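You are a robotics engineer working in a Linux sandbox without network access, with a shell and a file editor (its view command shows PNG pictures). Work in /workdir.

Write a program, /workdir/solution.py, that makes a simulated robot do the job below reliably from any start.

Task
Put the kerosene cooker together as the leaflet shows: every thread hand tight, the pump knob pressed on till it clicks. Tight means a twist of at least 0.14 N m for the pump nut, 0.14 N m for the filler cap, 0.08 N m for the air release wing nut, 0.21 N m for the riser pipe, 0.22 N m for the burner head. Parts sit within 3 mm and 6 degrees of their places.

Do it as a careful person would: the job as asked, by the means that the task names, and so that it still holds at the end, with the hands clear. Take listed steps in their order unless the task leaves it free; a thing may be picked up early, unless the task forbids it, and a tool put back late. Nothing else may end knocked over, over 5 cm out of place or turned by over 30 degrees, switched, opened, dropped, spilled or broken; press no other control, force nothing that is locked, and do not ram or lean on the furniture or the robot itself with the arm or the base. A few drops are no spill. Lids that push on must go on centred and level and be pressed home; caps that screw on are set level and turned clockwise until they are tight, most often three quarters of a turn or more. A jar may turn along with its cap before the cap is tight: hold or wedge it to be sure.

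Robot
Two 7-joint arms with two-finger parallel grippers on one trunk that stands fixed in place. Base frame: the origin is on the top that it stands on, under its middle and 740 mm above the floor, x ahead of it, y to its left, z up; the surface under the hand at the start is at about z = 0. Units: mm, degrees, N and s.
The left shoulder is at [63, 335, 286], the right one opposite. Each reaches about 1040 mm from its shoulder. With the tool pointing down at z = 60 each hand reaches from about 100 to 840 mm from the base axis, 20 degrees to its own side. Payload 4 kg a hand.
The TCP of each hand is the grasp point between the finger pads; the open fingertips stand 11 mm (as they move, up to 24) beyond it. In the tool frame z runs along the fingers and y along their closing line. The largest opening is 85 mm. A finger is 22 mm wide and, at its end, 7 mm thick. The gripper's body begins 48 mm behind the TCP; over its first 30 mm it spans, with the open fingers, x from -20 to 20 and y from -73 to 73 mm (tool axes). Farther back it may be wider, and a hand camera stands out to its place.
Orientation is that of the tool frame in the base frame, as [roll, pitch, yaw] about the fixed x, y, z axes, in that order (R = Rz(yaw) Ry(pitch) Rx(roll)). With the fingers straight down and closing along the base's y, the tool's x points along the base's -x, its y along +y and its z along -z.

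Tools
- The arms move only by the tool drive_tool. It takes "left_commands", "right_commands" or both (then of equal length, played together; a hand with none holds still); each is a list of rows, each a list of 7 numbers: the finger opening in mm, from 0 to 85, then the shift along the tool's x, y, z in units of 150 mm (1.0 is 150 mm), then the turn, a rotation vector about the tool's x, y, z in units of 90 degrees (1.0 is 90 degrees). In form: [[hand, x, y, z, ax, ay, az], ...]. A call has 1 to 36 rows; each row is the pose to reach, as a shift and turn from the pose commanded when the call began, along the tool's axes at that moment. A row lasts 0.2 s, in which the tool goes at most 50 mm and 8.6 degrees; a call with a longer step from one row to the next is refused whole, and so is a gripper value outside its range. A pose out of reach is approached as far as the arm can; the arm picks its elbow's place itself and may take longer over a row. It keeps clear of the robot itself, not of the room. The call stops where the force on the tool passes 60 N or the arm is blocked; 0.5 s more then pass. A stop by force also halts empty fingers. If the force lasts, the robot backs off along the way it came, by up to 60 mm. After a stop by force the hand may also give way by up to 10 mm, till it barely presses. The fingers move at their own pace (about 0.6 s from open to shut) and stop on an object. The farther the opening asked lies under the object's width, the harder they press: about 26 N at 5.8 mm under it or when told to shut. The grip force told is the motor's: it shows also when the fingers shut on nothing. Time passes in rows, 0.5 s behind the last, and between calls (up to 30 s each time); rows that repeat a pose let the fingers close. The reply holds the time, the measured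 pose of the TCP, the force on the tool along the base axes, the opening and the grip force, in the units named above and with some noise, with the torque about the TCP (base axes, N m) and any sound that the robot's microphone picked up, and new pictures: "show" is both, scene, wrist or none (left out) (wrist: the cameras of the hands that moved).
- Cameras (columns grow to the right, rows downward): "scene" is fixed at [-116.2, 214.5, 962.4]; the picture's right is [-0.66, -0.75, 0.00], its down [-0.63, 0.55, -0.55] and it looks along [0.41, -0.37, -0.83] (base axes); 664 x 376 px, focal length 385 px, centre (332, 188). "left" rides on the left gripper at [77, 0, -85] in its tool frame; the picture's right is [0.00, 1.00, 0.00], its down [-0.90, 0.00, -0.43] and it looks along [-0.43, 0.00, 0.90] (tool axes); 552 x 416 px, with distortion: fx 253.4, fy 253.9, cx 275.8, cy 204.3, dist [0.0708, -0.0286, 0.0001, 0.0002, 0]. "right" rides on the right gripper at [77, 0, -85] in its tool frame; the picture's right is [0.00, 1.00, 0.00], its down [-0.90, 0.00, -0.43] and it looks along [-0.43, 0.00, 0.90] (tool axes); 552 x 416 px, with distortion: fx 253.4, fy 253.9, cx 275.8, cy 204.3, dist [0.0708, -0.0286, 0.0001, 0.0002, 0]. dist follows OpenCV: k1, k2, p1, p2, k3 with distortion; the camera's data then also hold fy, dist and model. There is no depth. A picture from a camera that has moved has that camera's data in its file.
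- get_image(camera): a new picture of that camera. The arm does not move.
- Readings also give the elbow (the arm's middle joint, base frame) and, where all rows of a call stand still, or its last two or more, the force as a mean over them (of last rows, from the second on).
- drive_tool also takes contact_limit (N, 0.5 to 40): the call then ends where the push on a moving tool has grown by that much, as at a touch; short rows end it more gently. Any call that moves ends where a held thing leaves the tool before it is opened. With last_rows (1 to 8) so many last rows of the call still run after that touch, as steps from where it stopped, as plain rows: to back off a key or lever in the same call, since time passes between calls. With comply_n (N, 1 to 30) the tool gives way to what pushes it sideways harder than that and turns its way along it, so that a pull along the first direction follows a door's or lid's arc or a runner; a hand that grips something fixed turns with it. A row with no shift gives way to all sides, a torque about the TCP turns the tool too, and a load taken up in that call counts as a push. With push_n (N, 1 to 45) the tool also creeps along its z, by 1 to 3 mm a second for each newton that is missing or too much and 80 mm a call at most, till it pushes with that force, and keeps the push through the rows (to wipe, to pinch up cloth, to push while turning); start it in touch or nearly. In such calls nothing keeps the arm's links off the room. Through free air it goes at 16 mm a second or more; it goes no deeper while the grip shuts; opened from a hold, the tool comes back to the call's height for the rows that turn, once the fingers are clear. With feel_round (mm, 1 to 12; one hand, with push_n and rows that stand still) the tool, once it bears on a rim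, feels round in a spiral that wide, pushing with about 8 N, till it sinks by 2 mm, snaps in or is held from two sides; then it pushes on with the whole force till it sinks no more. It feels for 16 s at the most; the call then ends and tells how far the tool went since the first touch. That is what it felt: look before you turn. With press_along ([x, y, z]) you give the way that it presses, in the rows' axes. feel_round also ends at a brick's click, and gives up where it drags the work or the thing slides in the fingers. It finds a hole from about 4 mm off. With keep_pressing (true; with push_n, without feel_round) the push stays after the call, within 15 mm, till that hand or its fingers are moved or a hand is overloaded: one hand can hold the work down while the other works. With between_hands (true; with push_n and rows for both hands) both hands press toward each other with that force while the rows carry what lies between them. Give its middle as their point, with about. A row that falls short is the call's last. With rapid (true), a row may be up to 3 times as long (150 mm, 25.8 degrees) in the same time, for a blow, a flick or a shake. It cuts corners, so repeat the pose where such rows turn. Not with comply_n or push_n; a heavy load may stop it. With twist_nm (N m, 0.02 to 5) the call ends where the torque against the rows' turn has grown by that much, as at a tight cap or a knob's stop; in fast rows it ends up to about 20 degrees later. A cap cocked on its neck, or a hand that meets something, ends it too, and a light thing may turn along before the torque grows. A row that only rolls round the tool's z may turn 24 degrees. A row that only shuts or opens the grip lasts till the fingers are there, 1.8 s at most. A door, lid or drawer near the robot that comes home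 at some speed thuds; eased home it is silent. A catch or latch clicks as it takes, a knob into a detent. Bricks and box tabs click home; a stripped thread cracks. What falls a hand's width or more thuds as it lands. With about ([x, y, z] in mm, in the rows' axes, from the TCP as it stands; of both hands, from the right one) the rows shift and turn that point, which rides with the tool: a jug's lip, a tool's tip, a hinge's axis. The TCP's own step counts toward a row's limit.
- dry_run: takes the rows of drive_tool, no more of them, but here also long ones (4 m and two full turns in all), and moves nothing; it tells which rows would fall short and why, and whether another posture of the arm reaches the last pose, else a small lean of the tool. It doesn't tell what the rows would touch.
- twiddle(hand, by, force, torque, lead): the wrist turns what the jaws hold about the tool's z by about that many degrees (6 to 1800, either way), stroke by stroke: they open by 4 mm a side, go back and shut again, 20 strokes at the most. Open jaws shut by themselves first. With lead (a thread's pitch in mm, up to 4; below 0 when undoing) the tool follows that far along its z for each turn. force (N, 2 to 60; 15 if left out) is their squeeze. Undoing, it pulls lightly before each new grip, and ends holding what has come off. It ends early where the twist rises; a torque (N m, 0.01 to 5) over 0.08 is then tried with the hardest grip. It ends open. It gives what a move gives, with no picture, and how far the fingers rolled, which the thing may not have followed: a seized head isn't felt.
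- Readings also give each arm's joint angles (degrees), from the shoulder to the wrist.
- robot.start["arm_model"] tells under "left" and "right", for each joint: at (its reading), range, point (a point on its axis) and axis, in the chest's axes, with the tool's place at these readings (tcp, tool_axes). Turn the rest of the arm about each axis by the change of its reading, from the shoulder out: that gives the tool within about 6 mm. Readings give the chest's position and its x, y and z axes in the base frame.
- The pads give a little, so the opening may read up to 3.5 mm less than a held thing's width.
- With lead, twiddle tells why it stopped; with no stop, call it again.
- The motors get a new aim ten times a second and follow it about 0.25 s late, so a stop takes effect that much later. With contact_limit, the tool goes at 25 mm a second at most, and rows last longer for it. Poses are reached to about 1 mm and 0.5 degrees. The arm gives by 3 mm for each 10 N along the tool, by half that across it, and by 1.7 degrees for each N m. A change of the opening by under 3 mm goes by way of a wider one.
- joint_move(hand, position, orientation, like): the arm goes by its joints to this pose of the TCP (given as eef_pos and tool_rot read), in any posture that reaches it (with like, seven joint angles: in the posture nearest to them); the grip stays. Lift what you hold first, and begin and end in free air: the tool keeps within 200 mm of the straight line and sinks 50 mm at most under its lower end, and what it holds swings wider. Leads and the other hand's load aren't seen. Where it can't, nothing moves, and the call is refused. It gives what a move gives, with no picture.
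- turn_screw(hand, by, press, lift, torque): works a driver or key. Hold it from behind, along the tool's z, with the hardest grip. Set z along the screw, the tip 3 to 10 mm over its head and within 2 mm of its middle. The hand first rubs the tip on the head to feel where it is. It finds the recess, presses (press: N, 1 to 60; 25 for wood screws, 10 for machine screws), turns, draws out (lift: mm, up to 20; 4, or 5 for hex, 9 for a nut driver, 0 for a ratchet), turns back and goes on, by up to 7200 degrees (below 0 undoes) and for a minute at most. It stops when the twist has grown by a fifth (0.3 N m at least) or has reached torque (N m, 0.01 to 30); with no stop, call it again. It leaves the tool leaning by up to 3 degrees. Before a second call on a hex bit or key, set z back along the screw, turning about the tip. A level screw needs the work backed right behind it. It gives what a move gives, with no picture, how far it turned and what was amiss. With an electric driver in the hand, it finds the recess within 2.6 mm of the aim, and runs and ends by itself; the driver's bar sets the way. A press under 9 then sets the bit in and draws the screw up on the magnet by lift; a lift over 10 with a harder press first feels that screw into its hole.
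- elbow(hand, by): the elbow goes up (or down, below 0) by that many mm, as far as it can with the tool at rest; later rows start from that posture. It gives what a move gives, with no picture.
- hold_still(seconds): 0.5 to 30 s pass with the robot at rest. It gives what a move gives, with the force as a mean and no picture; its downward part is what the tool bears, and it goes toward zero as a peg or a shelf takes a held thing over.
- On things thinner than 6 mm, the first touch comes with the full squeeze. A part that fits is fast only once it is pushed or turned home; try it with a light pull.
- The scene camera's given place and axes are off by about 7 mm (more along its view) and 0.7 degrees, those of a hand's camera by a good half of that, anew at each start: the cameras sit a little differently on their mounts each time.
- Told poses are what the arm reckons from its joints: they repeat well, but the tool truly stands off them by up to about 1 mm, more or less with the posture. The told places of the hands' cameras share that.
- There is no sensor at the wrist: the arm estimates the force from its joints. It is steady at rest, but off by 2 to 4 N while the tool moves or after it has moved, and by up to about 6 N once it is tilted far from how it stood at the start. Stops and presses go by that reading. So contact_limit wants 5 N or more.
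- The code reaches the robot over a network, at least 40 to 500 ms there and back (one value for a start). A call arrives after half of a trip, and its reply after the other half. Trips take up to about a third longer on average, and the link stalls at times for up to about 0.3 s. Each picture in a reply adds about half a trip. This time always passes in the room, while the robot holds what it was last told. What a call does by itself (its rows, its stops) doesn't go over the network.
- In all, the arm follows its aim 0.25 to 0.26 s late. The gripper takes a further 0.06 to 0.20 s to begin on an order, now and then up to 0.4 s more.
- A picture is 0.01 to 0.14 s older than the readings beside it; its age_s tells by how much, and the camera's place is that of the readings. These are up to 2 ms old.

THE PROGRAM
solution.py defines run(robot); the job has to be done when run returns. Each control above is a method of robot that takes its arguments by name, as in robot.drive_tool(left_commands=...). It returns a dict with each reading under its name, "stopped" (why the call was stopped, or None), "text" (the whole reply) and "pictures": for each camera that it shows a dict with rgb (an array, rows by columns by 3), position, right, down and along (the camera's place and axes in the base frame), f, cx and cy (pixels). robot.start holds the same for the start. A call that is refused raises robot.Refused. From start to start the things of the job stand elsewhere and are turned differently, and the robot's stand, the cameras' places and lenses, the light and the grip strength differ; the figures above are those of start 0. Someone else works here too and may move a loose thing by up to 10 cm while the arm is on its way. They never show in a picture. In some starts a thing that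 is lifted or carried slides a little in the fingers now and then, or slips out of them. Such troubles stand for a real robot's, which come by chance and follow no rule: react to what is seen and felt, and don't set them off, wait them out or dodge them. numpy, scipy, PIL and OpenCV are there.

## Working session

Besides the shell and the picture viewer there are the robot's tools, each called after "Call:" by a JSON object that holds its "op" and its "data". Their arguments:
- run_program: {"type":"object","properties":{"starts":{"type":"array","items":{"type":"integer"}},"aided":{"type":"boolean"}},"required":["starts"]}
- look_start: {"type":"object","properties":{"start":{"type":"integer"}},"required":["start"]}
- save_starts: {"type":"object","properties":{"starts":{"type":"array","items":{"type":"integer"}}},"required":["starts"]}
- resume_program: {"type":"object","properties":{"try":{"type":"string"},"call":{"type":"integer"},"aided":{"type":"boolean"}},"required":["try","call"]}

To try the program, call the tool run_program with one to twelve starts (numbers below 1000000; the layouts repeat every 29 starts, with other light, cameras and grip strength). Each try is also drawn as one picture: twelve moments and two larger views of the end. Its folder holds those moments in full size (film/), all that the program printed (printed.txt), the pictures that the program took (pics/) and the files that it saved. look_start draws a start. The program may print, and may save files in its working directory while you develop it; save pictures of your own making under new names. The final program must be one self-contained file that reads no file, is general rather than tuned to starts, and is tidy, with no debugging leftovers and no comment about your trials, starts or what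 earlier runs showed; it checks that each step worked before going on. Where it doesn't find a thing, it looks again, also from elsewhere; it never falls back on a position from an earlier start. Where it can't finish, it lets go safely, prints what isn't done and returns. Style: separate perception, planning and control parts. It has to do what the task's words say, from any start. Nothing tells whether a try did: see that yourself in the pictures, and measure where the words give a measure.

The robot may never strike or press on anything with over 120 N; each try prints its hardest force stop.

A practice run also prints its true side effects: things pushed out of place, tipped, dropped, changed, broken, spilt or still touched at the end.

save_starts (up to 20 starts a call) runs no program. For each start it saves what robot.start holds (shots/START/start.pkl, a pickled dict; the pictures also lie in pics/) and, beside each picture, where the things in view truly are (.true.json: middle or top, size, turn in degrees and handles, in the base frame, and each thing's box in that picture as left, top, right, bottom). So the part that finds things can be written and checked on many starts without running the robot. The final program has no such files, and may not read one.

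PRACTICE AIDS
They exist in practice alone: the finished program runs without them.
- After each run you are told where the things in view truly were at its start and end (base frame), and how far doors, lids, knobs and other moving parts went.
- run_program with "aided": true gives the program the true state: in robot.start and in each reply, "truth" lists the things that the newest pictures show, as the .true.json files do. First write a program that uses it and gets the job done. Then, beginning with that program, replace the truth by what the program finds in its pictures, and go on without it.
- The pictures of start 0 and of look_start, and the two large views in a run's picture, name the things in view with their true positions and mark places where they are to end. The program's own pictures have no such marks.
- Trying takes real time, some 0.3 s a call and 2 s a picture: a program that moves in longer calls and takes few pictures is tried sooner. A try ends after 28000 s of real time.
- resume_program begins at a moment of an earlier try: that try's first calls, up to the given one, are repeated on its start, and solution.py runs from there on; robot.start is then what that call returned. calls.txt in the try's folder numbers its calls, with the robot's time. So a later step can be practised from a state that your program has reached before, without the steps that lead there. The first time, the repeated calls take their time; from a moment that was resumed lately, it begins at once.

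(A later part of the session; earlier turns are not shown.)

```bash
cd /workdir; ls; wc -l src/*.py; cat build.sh src/build.sh 2>/dev/null
```

```text
base1.py
build.sh
c1.py
cam.py
dev.py
e1.py
e10.py
e2.py
e3.py
e4.py
e5.py
e6.py
e7.py
e8.py
e9.py
f1.py
f2.py
g1.py
g10.py
g11.py
g12.py
g2.py
g3.py
g4.py
g5.py
g6.py
g7.py
g8.py
g9.py
mont.py
p1.py
pics
pre.py
runs
shots
solution.py
src
start0
t1.py
t2.py
t3.py
t4.py
t5.py
t6.py
t7.py
t8.py
tab.py
tankdims.py
tmp
  101 src/a_head.py
  148 src/b_shapes.py
   42 src/base0.py
   42 src/c_hand.py
  149 src/c_kinds.py
   27 src/c_shapes0.py
  195 src/d_view.py
   28 src/e_calib.py
  324 src/e_find.py
   46 src/f_kin.py
   96 src/g_room.py
   72 src/h_arm.py
   66 src/h_arm0.py
   93 src/i_route.py
   37 src/j_survey.py
  162 src/k_grasp.py
 1628 total
cat src/a_head.py src/b_shapes.py src/c_hand.py src/c_shapes0.py src/d_view.py src/e_calib.py src/f_kin.py src/g_room.py src/h_arm.py src/i_route.py src/j_survey.py $1 > solution.py
```

```bash
cd /workdir/src; cat a_head.py b_shapes.py c_hand.py
```

```text
"""Assemble the kerosene cooker of the leaflet with a two-armed robot."""
import copy
import itertools
import math
from dataclasses import dataclass, field
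from functools import cached_property, lru_cache

import cv2
import numpy as np
from scipy import ndimage
from scipy.spatial import ConvexHull, cKDTree
from scipy.spatial.distance import cdist
from scipy.spatial.transform import Rotation

# =============================================================================
# Geometry (mm and degrees; a pose is a 4 x 4 matrix)
# =============================================================================

X, Y, Z = np.eye(3)


def unit(v):
    v = np.asarray(v, float)
    return v / np.maximum(np.linalg.norm(v, axis=-1, keepdims=True), 1e-9)


def pose_of(position=(0, 0, 0), axes=np.eye(3)):
    pose = np.eye(4)
    pose[:3, :3], pose[:3, 3] = axes, position
    return pose


def shift(x=0.0, y=0.0, z=0.0):
    return pose_of((x, y, z))


def turn(axis, degrees=1.0):
    return pose_of(axes=Rotation.from_rotvec(np.multiply(axis, math.radians(degrees))).as_matrix())


def inverse(pose):
    return pose_of(-pose[:3, :3].T @ pose[:3, 3], pose[:3, :3].T)


def carry(pose, points):
    return np.asarray(points, float) @ pose[:3, :3].T + pose[:3, 3]


def nudge(six):
    """The pose for a shift and a rotation vector."""
    return shift(*six[:3]) @ turn(six[3:])


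def rotation_vector(pose):
    return Rotation.from_matrix(pose[:3, :3]).as_rotvec(degrees=True)


def angle_between(a, b):
    return math.degrees(math.acos(np.clip(unit(a) @ unit(b), -1, 1)))


def tilt_of(pose):
    return angle_between(pose[:3, 2], Z)


def heading(v):
    return math.degrees(math.atan2(v[1], v[0]))


def bearing(degrees):
    return np.array([math.cos(math.radians(degrees)), math.sin(math.radians(degrees)), 0.0])


def wrapped(degrees, period=360.0):
    return (degrees + period / 2) % period - period / 2


def flat_distance(a, b):
    return math.hypot(a[0] - b[0], a[1] - b[1])


def lattice(*axes):
    return np.stack(np.meshgrid(*axes, indexing="ij"), -1).reshape(-1, len(axes))


def span(reach, step):
    return np.arange(-int(reach / step), int(reach / step) + 1) * float(step)


def shifted(pose, offsets):
    poses = np.tile(pose, (len(offsets), 1, 1))
    poses[:, :3, 3] += offsets
    return poses


def beads(corners, spacing=25):
    """Points strung along a chain of straight lines."""
    return np.concatenate([np.linspace(a, b, 2 + int(np.linalg.norm(np.subtract(b, a)) / spacing))
                           for a, b in itertools.pairwise(corners)])


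class Lathe:
    """A solid of revolution about an upright axis; its outline (radius, height) runs anticlockwise."""

    def __init__(self, outline, at=(0, 0)):
        self.at = np.array([*at, 0.0])
        self.a = np.array(outline, float)
        self.b = np.roll(self.a, -1, axis=0)
        self.normal = unit((self.b - self.a)[:, ::-1] * [1, -1])
        self.faces = np.flatnonzero(self.a[:, 0] + self.b[:, 0] > 0)

    def _points(self, radius, angle, height):
        return np.stack(np.broadcast_arrays(radius * np.cos(angle), radius * np.sin(angle), height), -1)

    def edges(self, eye, spacing):
        """Points, tangents and outward directions of the creases and outlines that may show from the eye."""
        eye = eye - self.at
        away, facing = max(math.hypot(eye[0], eye[1]), 1e-6), math.atan2(eye[1], eye[0])
        found = []
        for k in self.faces:
            (r, z), n, before = self.a[k], self.normal[k], self.normal[k - 1]
            if r > 0:
                count = max(8, int(2 * math.pi * r / spacing))
                angle = np.arange(count) * 2 * math.pi / count
                sight = np.c_[away * np.cos(angle - facing) - r, np.full(count, eye[2] - z)]
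                front, front_before = sight @ n > 0, sight @ before > 0
                angle = angle[front | front_before if n @ before < 0.87 else front != front_before]
                out = unit(n + before)
                found.append((self._points(r, angle, z), self._points(1, angle + math.pi / 2, 0),
                              self._points(out[0], angle, out[1])))
            if n[0] > 0.05:
                cosine = (n[0] * r - n[1] * (eye[2] - z)) / (n[0] * away)
                if abs(cosine) < 1:
                    run = self.b[k] - self.a[k]
                    count = max(1, round(math.hypot(*run) / spacing))
                    along = np.tile(self.a[k] + np.outer((np.arange(count) + 0.5) / count, run), (2, 1))
                    angle = facing + np.repeat([-1, 1], count) * math.acos(cosine)
                    found.append((self._points(along[:, 0], angle, along[:, 1]),
                                  self._points(run[0], angle, run[1]), self._points(n[0], angle, n[1])))
        points, tangents, outward = map(np.concatenate, zip(*found))
        return points + self.at, unit(tangents), outward

    def skin(self, spacing):
        """Points spread evenly over the surface, with their normals."""
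        found = []
        for k in self.faces:
            run = self.b[k] - self.a[k]
            rings = max(1, round(math.hypot(*run) / spacing))
            for r, z in self.a[k] + np.outer((np.arange(rings) + 0.5) / rings, run):
                count = max(3, int(2 * math.pi * r / spacing))
                angle = np.arange(count) * 2 * math.pi / count
                found.append((self._points(r, angle, z), self._points(self.normal[k, 0], angle, self.normal[k, 1])))
        points, normals = map(np.concatenate, zip(*found))
        return points + self.at, normals

    def hides(self, points, eye):
        """Which of the points lie behind this solid."""
        p, d = points - self.at, eye - points
        qa, qb, qc = [v[:, None] for v in ((d[:, :2] ** 2).sum(1), (p[:, :2] * d[:, :2]).sum(1), (p[:, :2] ** 2).sum(1))]
        (r0, z0), (r1, z1) = self.a[self.faces].T, self.b[self.faces].T
        pz, dz, flat = p[:, 2:], d[:, 2:], z0 == z1
        with np.errstate(all="ignore"):
            t = (z0[flat] - pz) / dz
            radius = np.sqrt(qa * t * t + 2 * qb * t + qc)
            hit = ((t > 0) & (t < 1) & ((radius - r0[flat]) * (radius - r1[flat]) <= 0)).any(1)
            r0, z0, r1, z1 = r0[~flat], z0[~flat], r1[~flat], z1[~flat]
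            slope = (r1 - r0) / (z1 - z0)
            u, v = r0 + slope * (pz - z0), slope * dz
            a, b, c = qa - v * v, qb - u * v, qc - u * u
            root = np.sqrt(b * b - a * c)
            for t in ((-b - root) / a, (-b + root) / a):
                z = pz + t * dz
                hit |= ((t > 0) & (t < 1) & ((z - z0) * (z - z1) <= 0)).any(1)
        return hit


class Plate:
    """A convex outline (x, z), anticlockwise, drawn out along y from `near` to `far` and then placed."""

    def __init__(self, outline, near, far, place=np.eye(4)):
        outline = np.array(outline, float)
        n = len(outline)
        self.corners = carry(place, [(x, y, z) for y in (near, far) for x, z in outline])
        side = unit((np.roll(outline, -1, axis=0) - outline)[:, ::-1] * [1, -1])
        self.normals = np.array([(x, 0, z) for x, z in side] + [-Y, Y]) @ place[:3, :3].T
        self.offsets = (self.normals @ self.corners.T).max(1)
        self.lines = [line for k in range(n) for line in (
            (k, (k + 1) % n, k, n), (n + k, n + (k + 1) % n, k, n + 1), (k, n + k, k, (k - 1) % n))]

    def edges(self, eye, spacing):
        front = self.normals @ eye > self.offsets
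        found = []
        for i, j, f, g in self.lines:
            if front[f] != front[g] or front[f] and self.normals[f] @ self.normals[g] < 0.6:
                run = self.corners[j] - self.corners[i]
                count = max(1, round(np.linalg.norm(run) / spacing))
                found.append((self.corners[i] + np.outer((np.arange(count) + 0.5) / count, run),
                              np.tile(unit(run), (count, 1)), np.tile(unit(self.normals[f] + self.normals[g]), (count, 1))))
        return tuple(map(np.concatenate, zip(*found))) if found else (np.zeros((0, 3)),) * 3

    def skin(self, spacing):
        found = []
        for normal, offset in zip(self.normals, self.offsets):
            corners = self.corners[self.corners @ normal > offset - 1e-6]
            u = unit(corners[1] - corners[0])
            basis = np.array([u, np.cross(normal, u)])
            low, high = (corners @ basis.T).min(0), (corners @ basis.T).max(0)
            counts = np.maximum(1, np.round((high - low) / spacing)).astype(int)
            cells = (np.array(list(np.ndindex(*counts))) + 0.5) / counts
            points = (low + cells * (high - low)) @ basis + offset * normal
            points = points[(points @ self.normals.T < self.offsets + 1e-6).all(1)]
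            found.append((points, np.tile(normal, (len(points), 1))))
        return tuple(map(np.concatenate, zip(*found)))

    def distance(self, points):
        """How far outside the plate each point lies at the least; below zero inside."""
        return (points @ self.normals.T - self.offsets).max(1)

    def hides(self, points, eye):
        rate = (eye - points) @ self.normals.T
        t = (self.offsets - points @ self.normals.T) / np.where(np.abs(rate) < 1e-9, 1e-9, rate)
        enter = np.where(rate <= -1e-9, t, 0).max(1)
        return np.maximum(enter, 0) < np.minimum(np.where(rate > -1e-9, t, 1).min(1), 1)


def rectangle(x0, x1, z0, z1):
    return [(x0, z0), (x1, z0), (x1, z1), (x0, z1)]


def post(outline, at=(0, 0)):
    """A solid of revolution that is closed on its axis."""
    return Lathe([(0, outline[0][1]), *outline, (0, outline[-1][1])], at)


def skin_of(solids, spacing):
    return tuple(map(np.concatenate, zip(*(solid.skin(spacing) for solid in solids))))


def hidden(points, eye, bodies):
    """Which points lie behind any of the bodies, each given as (solids, pose)."""
    behind = np.zeros(len(points), bool)
    for solids, pose in bodies:
        back = inverse(pose)
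        local, local_eye = carry(back, points), carry(back, eye)
        for solid in solids:
            behind[~behind] = solid.hides(local[~behind], local_eye)
    return behind


def fingertip(width):
    """How far the fingertips stand beyond the tool's centre at an opening."""
    return 24.2 - 57.15 + math.sqrt(57.15 ** 2 - (width / 2 - 5) ** 2)


def both_sides(outline, depth):
    return [Plate(outline, -depth, depth, turn(Z, side)) for side in (90, -90)]


def pads(width):
    tip = fingertip(width)
    return both_sides(rectangle(width / 2 + 0.15, width / 2 + 6.8, tip - 37.1, tip), 10.85)


def fingers(width):
    """The fingers, their links and the palm, in the tool's frame."""
    y, tip, wide = width / 2, fingertip(width), 62 + width / 8
    return (both_sides([(y, tip - 38), (y + 14, tip - 38), (y + 12, tip - 14), (y + 7, tip), (y, tip)], 11)
            + both_sides([(5, -78), (wide, -78), (wide, -62), (y + 31, tip - 46), (y + 13, tip - 35), (y + 1, tip - 38)], 20)
            + [Plate(rectangle(-20, 20, -78, -48), -38, 38)])


WRIST = [Plate([47 * bearing(45 * k + 22.5)[:2] for k in range(8)], 78, 340, turn(X, -90)),
         Plate(rectangle(-54, 100, -130, -76), -19, 19), Plate(rectangle(30, 76, -172, -128), -48, 48)]


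@lru_cache(maxsize=None)
def hand_solids(width):
    return fingers(width) + WRIST


@lru_cache(maxsize=None)
def hand_points(width):
    """Points all over the hand, with its camera and wrist."""
    return np.concatenate([skin_of(hand_solids(width), 24)[0], *(plate.corners for plate in hand_solids(width))])


def hand_down(position, camera_side):
    """The tool's pose with the fingers down and the camera on the side of that bearing."""
    return shift(*position) @ turn(Z, camera_side) @ turn(X, 180)
```

```bash
cd /workdir/src; cat c_kinds.py d_view.py
```

```text
@dataclass(frozen=True)
class Hold:
    """A stretch of a part that the pads can close on, along the z of `frame` and across its y."""
    low: float
    high: float
    width: float
    floor: float                # the fingers stay above this height of the upright part
    frame: tuple = (0.0, 0.0)   # its bearing and distance from the part's axis
    is_round: bool = True


@dataclass(frozen=True)
class Thread:
    travel: float       # from resting on the thread to seated
    pitch: float
    tight: float        # N m


@dataclass(eq=False)
class Kind:
    """A kind of thing. Its frame has the origin under its middle and z up when it stands as in the cooker."""
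    name: str
    solids: list
    colour: tuple               # logarithms of green / red and green / blue against grey, and of brightness against the table
    holds: tuple = ()
    rests: tuple = (0,)         # the tilts at which it can lie still
    period: float = 0.0         # the turn about z after which it looks the same; 0 if it is round
    filling: tuple = ()         # solids that take up room but whose edges can't be foretold

    @cached_property
    def skin(self):
        size = np.ptp(skin_of(self.solids, 10)[0], axis=0).prod() ** (1 / 3)
        return skin_of(self.solids, np.clip(size / 14, 2.0, 5.0))

    @cached_property
    def points(self):
        rims = [solid.edges(np.array([1.0, 2.0, height]), 3.0)[0] for solid in self.solids for height in (-900, 900)]
        return np.concatenate([self.skin[0], *rims, *(solid.skin(3.0)[0] for solid in self.filling)])

    @cached_property
    def hull(self):
        return self.points[ConvexHull(self.points).vertices]

    @cached_property
    def height(self):
        return self.points[:, 2].max()

    @cached_property
    def middle(self):
        return self.height / 2 * Z

    @cached_property
    def radius(self):
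        return np.linalg.norm(self.hull - self.middle, axis=1).max()


@dataclass(eq=False)
class Thing:
    kind: Kind
    pose: np.ndarray
    quality: float = 1.0        # how well the pictures bear it out, from 0 to 1
    edges: int = 0              # how many points of its edges they showed

    @property
    def evidence(self):
        return self.quality * self.edges ** 0.3 * (1 if tilt_of(self.pose) < 1 else 0.92)

    @property
    def points(self):
        return carry(self.pose, self.kind.points)

    @property
    def middle(self):
        return carry(self.pose, self.kind.middle)

    @property
    def body(self):
        return self.kind.solids, self.pose


BRASS, WOOD, IRON = (-0.27, 0.75, -0.2), (-0.25, 0.28, -0.27), (-0.02, 0.02, -0.6)
PUMP_AT, FILLER_AT, AIR_AT = (54, 0), (-54, 0), (0, -56)
SOCKETS = [tuple(97 * bearing(45 + 90 * k)[:2]) for k in range(4)]

TANK = Kind("tank", [
    post([(70, 10), (80, 14), (84, 20), (85, 28), (85, 50), (83.5, 57), (79, 63), (70, 68), (50, 73), (25, 76), (1, 77)]),
    post([(14.4, 50), (14.4, 103), (10.5, 103), (10.5, 113), (7.6, 113), (7.6, 52)], PUMP_AT),
    post([(15.6, 50), (15.6, 85), (11.6, 85), (11.6, 95), (8.8, 95), (8.8, 52)], FILLER_AT),
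    post([(13, 50), (13, 85.4), (4, 85.4), (4, 93.7)]),
    post([(7.5, 50), (7.5, 85.1), (3, 85.1), (3, 92.4)], AIR_AT),
    *(post([(9.5, 0), (9.5, 75), (7.6, 75), (6, 73), (6, 20)], at) for at in SOCKETS)], BRASS, period=360)
BOARD = Kind("parts board", [Plate(rectangle(-150, 150, 0, 8), -135, 135)], WOOD, period=180)
STAND = Kind("washer's stand", [Plate(rectangle(-15, 15, 0, 8), -6, 6)], WOOD, period=180)
RACK = Kind("rod holder", [Plate(rectangle(-130, 130, 0, 40), -28, 28)], WOOD, period=180)
RACK_HOLES = [(52.0 * k, 0.0, 6.0) for k in range(-2, 3)]

WASHER = Kind("fibre washer", [Lathe(rectangle(5.5, 12.1, 0, 3))], (-0.56, 0.31, -0.28), (Hold(0, 3, 24.2, -2),))
PLUNGER = Kind("pump plunger", [post([(7.3, 0), (7.3, 10), (3, 10), (3, 78), (1.8, 80)])], (-0.03, 0.05, -0.2),
               (Hold(60, 78, 6, 58),), (93,))
WING_NUT = Kind("air release wing nut", [post([(6.5, 0), (6.5, 13)]), Plate(rectangle(-12.6, 12.6, 13, 28), -2, 2)], BRASS,
                (Hold(14, 28, 4, 14, is_round=False),), (0, 100), 180)
FILLER_CAP = Kind("filler cap", [Lathe([(0, 10), (12, 10), (12, 0), (17.3, 0), (17.3, 14), (14.1, 17), (0, 17)])],
                  (-1.0, 0.1, -0.7), (Hold(0, 14, 34.6, 4),), (0, 90, 180))
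PUMP_NUT = Kind("pump nut", [Lathe([(3.1, 10), (11, 10), (11, 0), (15.9, 0), (15.9, 15), (3.1, 15)])], BRASS,
                (Hold(0, 15, 31.8, 3),), (0, 90, 180))
KNOB = Kind("pump knob", [post([(4, 8), (4, 0), (7.6, 0), (7.6, 8.7), (13, 12.3), (13, 20.3), (9.1, 25)])], (-0.02, 0.02, -0.76),
            (Hold(12.3, 20.3, 26, 9),), (0, 68, 90, 180))
RISER = Kind("riser pipe", [post([(13.6, 0), (13.6, 14), (6.7, 14), (6.7, 46.8), (10.4, 46.8), (10.4, 50), (4.4, 50), (4.4, 63)])],
             BRASS, (Hold(0, 14, 27.2, 3),), (0, 94))
DISH = Kind("priming dish", [Lathe([(5.4, 0), (26, 0), (26, 13), (24.6, 13), (24.6, 2), (5.4, 2)])], (-0.54, 0.39, -0.4),
            (Hold(0, 13, 52, 2),), (0, 180))
HEAD = Kind("burner head", [post([(11.3, 0), (11.3, 16), (7, 19)]),
                            post([(25, 36), (25, 46), (22.5, 46), (22.5, 40), (9.3, 40), (9.3, 52)])],
            (-0.2, 0.32, -0.4), (Hold(36, 46, 50, 32),), (0, 71, 162), filling=(post([(10, 18), (17, 25), (17, 36)]),))
INNER_CAP = Kind("inner burner cap", [Lathe([(0, 18), (9.7, 18), (9.7, 0), (13.5, 0), (13.5, 18.4), (8, 20.3), (0, 21)])],
                 (0.04, 0.0, -0.13), (Hold(0, 18.4, 27, 9),), (0, 90, 180))
OUTER_CAP = Kind("outer burner cap", [Lathe([(0, 25), (18, 25), (18, 0), (21, 0), (21, 26), (12, 28.3), (0, 29)])], IRON,
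                 (Hold(0, 26, 42, 12),), (0, 90, 180))
LEG = Kind("cooker leg", [post([(6, 0), (6, 185), (3.5, 185), (3.5, 193), (1, 199)])], (0.22, -0.25, -0.7),
           (Hold(155, 182, 12, 155),), (90,))
PAN_SUPPORT = Kind("pan support", [
    Lathe(rectangle(88, 105, 0, 3)), *(Lathe(rectangle(4, 11, 0, 4), at) for at in SOCKETS),
    *(Plate([(88, 3), (105, 3), (105, 22), (44, 22), (44, 12)], -2, 2, turn(Z, 90 * k)) for k in range(4))], IRON,
    tuple(Hold(9, 22, 4, 8, (0, x), False) for x in (-56, 56)), period=90)
SMALL_PARTS = (WASHER, WING_NUT, FILLER_CAP, PUMP_NUT, KNOB, RISER, DISH, HEAD, INNER_CAP, OUTER_CAP)


@dataclass(frozen=True)
class Step:
    """A step of the leaflet; heights are those of the part's foot over the table."""
    kind: Kind
    at: tuple
    entry: float        # clear above what it goes onto
    seat: float         # home
    thread: Thread = None

    @property
    def place(self):
        return shift(*self.at, self.seat)


STEPS = (Step(WASHER, (0, 0), 94, 86), Step(PLUNGER, PUMP_AT, 113, 78),
         Step(WING_NUT, AIR_AT, 93, 86, Thread(6.0, 1.0, 0.08)), Step(FILLER_CAP, FILLER_AT, 95, 86, Thread(4.5, 1.5, 0.14)),
         Step(PUMP_NUT, PUMP_AT, 158, 104, Thread(4.5, 1.5, 0.14)), Step(KNOB, PUMP_AT, 158, 149),
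         Step(RISER, (0, 0), 94, 89, Thread(4.5, 1.5, 0.21)), Step(DISH, (0, 0), 152, 139),
         Step(HEAD, (0, 0), 152, 141, Thread(5.0, 1.5, 0.22)), Step(INNER_CAP, (0, 0), 193, 181), Step(OUTER_CAP, (0, 0), 202, 181),
         *(Step(LEG, at, 75, 30) for at in SOCKETS), Step(PAN_SUPPORT, (0, 0), 229, 216))


TABLE_TINT = np.float32([0.23, 0.10])


class Lens:
    """Where a camera sits on what carries it, and how it sees the colour of the table."""

    def __init__(self, mount):
        self.mount, self.table = mount, None

    def learn_table(self, views):
        tints = np.concatenate([view.tint[view.open > 0] for view in views])
        self.table = np.median(tints[tints[:, 0] > 0.7 * np.percentile(tints[:, 0], 92)], axis=0)


def camera_pose(picture):
    axes = np.array([picture["right"], picture["down"], picture["along"]]).T
    return pose_of(picture["position"], Rotation.from_matrix(axes).as_matrix())


class View:
    """A picture, with the pose of the tool that carried the camera and the opening of its fingers."""

    def __init__(self, picture, lens, tool=np.eye(4), width=None):
        self.lens, self.tool, self.width = lens, tool, width
        self.focal = np.array([picture["f"], picture.get("fy", picture["f"])])
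        self.centre = np.array([picture["cx"], picture["cy"]]) - 0.5
        self.radial = np.array(picture.get("dist", (0, 0)))[:2]
        self.rgb = cv2.GaussianBlur(np.asarray(picture["rgb"], np.float32), (0, 0), 0.6)
        self.open = np.zeros(self.rgb.shape[:2], np.uint8)
        self.open[3:-3, 3:-3] = 255

    @property
    def pose(self):
        return self.tool @ self.lens.mount

    @property
    def eye(self):
        return self.pose[:3, 3]

    def project(self, points):
        local = carry(inverse(self.pose), points)
        xy = np.clip(local[..., :2] / np.maximum(local[..., 2:], 1e-3), -4, 4)
        r2 = np.minimum((xy ** 2).sum(-1, keepdims=True), 2.2)
        return xy * (1 + self.radial[0] * r2 + self.radial[1] * r2 ** 2) * self.focal + self.centre

    def rays(self, pixels):
        bent = (np.asarray(pixels, float) - self.centre) / self.focal
        xy = bent
        for _ in range(5):
            r2 = (xy ** 2).sum(-1, keepdims=True)
            xy = bent / (1 + self.radial[0] * r2 + self.radial[1] * r2 ** 2)
        return unit(np.concatenate([xy, np.ones_like(xy[..., :1])], -1)) @ self.pose[:3, :3].T

    def on_plane(self, pixels, height):
        rays = self.rays(pixels)
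        return self.eye + rays * (height - self.eye[2]) / np.minimum(rays[..., 2:], -1e-3)

    def shows(self, pixels):
        return sample(self.open, pixels) > 250

    def silhouette(self, clouds, margin):
        """A mask over the convex hulls of some sets of points."""
        mask = np.zeros_like(self.open)
        for cloud in clouds:
            hull = cv2.convexHull(np.round(self.project(cloud) * 8).astype(np.int32))
            cv2.fillConvexPoly(mask, hull, 255, shift=3)
        return cv2.dilate(mask, disc(margin)) > 0

    def mask_fingers(self):
        self.open[self.silhouette([carry(self.tool, plate.corners) for plate in fingers(self.width)], 2)] = 0
        return self

    @cached_property
    def tint(self):
        """The logarithms of green over red and of green over blue."""
        logs = np.log(cv2.GaussianBlur(self.rgb, (0, 0), 1.0) + 6)
        return logs[..., 1:2] - logs[..., ::2]

    @cached_property
    def bare(self):
        """A mask of the bare table: patches of its colour, with the glare that they shade into."""
        green, blue = self.tint[..., 0] / self.lens.table[0], self.tint[..., 1] - self.lens.table[1]
        bright = np.log(cv2.GaussianBlur(self.rgb[..., 1], (0, 0), 1.0) + 25)
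        steep = [np.hypot(*np.gradient(cv2.GaussianBlur(image, (0, 0), 1.0))) for image in (green, bright)]
        smooth = self.open * ((green > 0.15) & (np.abs(blue) < 0.17) & (steep[0] < 0.045) & (steep[1] < 0.05))
        count, patches = cv2.connectedComponents(cv2.morphologyEx(smooth, cv2.MORPH_OPEN, disc(3)), connectivity=4)
        sure = ndimage.mean(green > 0.78, patches, np.arange(count)) > 0.3
        sure[0] = False
        return cv2.dilate(np.uint8(255) * sure[patches], disc(1))

    @cached_property
    def colour(self):
        """The tint against grey, and the logarithm of the brightness against that of the table nearby."""
        bright, bare = np.log(self.rgb[..., 1] + 6), np.float32(self.bare[::8, ::8] > 0)
        level = (cv2.GaussianBlur(bare * bright[::8, ::8], (0, 0), 7) + 0.01 * np.median(bright)) / (cv2.GaussianBlur(bare, (0, 0), 7) + 0.01)
        return np.dstack([self.tint - self.lens.table + TABLE_TINT, bright - cv2.resize(level, bright.shape[::-1])]).astype(np.float32)

    @cached_property
    def flow(self):
        """The strength of edges with twice their direction, as two channels."""
        gx, gy = (cv2.Sobel(self.rgb, cv2.CV_32F, *d, scale=0.25) for d in ((1, 0), (0, 1)))
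        tensor = np.dstack([(gx * gx - gy * gy).sum(2), 2 * (gx * gy).sum(2)])
        tensor /= (self.rgb.mean(2, keepdims=True) + 40) ** 2
        tensor /= np.linalg.norm(tensor, axis=2, keepdims=True) + 0.12 ** 2
        return cv2.GaussianBlur(tensor * (self.open[..., None] > 0), (0, 0), 1.0)


def disc(radius):
    return cv2.getStructuringElement(cv2.MORPH_ELLIPSE, (2 * radius + 1,) * 2)


def sample(image, pixels):
    """The image at an array of pixel positions, interpolated."""
    flat = np.asarray(pixels, np.float32).reshape(-1, 2)
    count = len(flat)
    grid = np.zeros((count // 512 + 1, 512, 2), np.float32)
    grid.reshape(-1, 2)[:count] = flat
    values = cv2.remap(image, grid, None, cv2.INTER_LINEAR).reshape(-1, *image.shape[2:])[:count]
    return values.reshape(np.shape(pixels)[:-1] + image.shape[2:])


def contour(view, solids, pose, others=(), spacing=2.5):
    """The visible edge points of a body (in its own frame), with their pixels and normals in the picture."""
    eye = carry(inverse(pose), view.eye)
    step = spacing * np.linalg.norm(eye) / view.focal[0]
    points, tangents, outward = map(np.concatenate, zip(*(solid.edges(eye, step) for solid in solids)))
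    pixels = view.project(carry(pose, points))
    keep = view.shows(pixels)
    keep[keep] = ~hidden(carry(pose, points + 0.25 * outward)[keep], view.eye, [(solids, pose), *others])
    points, pixels = points[keep], pixels[keep]
    along = unit(view.project(carry(pose, points + 0.1 * tangents[keep])) - pixels)
    return points, pixels, along[:, ::-1] * [1, -1]


def edge_match(view, solids, pose, trials, others, spacing):
    """How well a body's edges meet the picture's at each of some poses near the given one: (sums, count)."""
    points, _, normals = contour(view, solids, pose, others, spacing)
    wanted = np.c_[normals[:, 0] ** 2 - normals[:, 1] ** 2, 2 * normals.prod(1)]
    moved = points @ trials[:, :3, :3].transpose(0, 2, 1) + trials[:, None, :3, 3]
    return (sample(view.flow, view.project(moved)) * wanted).sum((1, 2)), len(points)


def nearest_edges(view, pixels, normals, sigma):
    """For each pixel: how far along its normal the likeliest edge lies, and how clear it is (0 to 1)."""
    steps = span(math.ceil(2.5 * sigma) + 1, 0.5)
    line = pixels[:, None] + steps[:, None] * normals[:, None]
    along = (normals[:, ::-1] * [1, -1])[:, None]
    profile = sum(sample(view.rgb, line + k * along) for k in (-1, 0, 1)) / 3
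    slope = np.linalg.norm(profile[:, 2:] - profile[:, :-2], axis=-1) / (profile[:, 1:-1].mean(-1) + 40)
    before, here, after = slope[:, :-2], slope[:, 1:-1], slope[:, 2:]
    clarity = here ** 2 / (here ** 2 + 0.06 ** 2) * ((here >= before) & (here > after)) * view.shows(line[:, 2:-2])
    best = np.argmax(clarity * here ** 0.25 * np.exp(-0.5 * (steps[2:-2] / sigma) ** 2), axis=1)
    pick = np.arange(len(pixels)), best
    fine = (before[pick] - after[pick]) / np.minimum(before[pick] - 2 * here[pick] + after[pick], -1e-9) / 2
    return steps[2:-2][best] + 0.5 * np.clip(fine, -0.5, 0.5), clarity[pick]


@dataclass
class Fit:
    values: np.ndarray
    support: float      # the share of the model's edges that the pictures confirm
    count: int
    spread: np.ndarray  # the standard error of each value


def fit_edges(scene, start, slack, sigmas=(3, 2, 1.2, 0.8, 0.8), spacing=2.5):
    """Adjust some values until the edges of bodies meet those in the pictures.

    scene(values) lists (view, solids, their pose, bodies in front); slack tells how far
    each value is expected to be from its start."""
    start, slack = np.array(start, float), np.array(slack, float)
    values, info = start.copy(), np.diag(slack ** -2.0)
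    miss = clarity = np.zeros(0)
    for sigma in sigmas:
        found = []
        for view, solids, pose, others in scene(values):
            points, pixels, normals = contour(view, solids, pose, others, spacing)
            offset, clear = nearest_edges(view, pixels, normals, sigma)
            found.append((points, normals, (pixels * normals).sum(1) + offset, clear))

        def misses(trial):
            return np.concatenate([(view.project(carry(pose, points)) * normals).sum(1) - goal
                                   for (view, _, pose, _), (points, normals, goal, _) in zip(scene(trial), found)])

        clarity, miss = np.concatenate([f[3] for f in found]), misses(values)
        jacobian = np.array([(misses(values + 0.01 * e) - miss) / 0.01 for e in np.eye(len(values))]).T
        for _ in range(4):
            weight = clarity / (1 + (miss / (0.6 * sigma)) ** 2) ** 2
            info = jacobian.T @ (weight[:, None] * jacobian) + np.diag(slack ** -2.0)
            step = -np.linalg.solve(info, jacobian.T @ (weight * miss) + (values - start) / slack ** 2)
            values, miss = values + step, miss + jacobian @ step
    support = float(np.mean(clarity * np.exp(-0.5 * (miss / 0.8) ** 2))) if len(miss) else 0.0
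    return Fit(values, support, len(miss), np.sqrt(np.diag(np.linalg.inv(info))))
```

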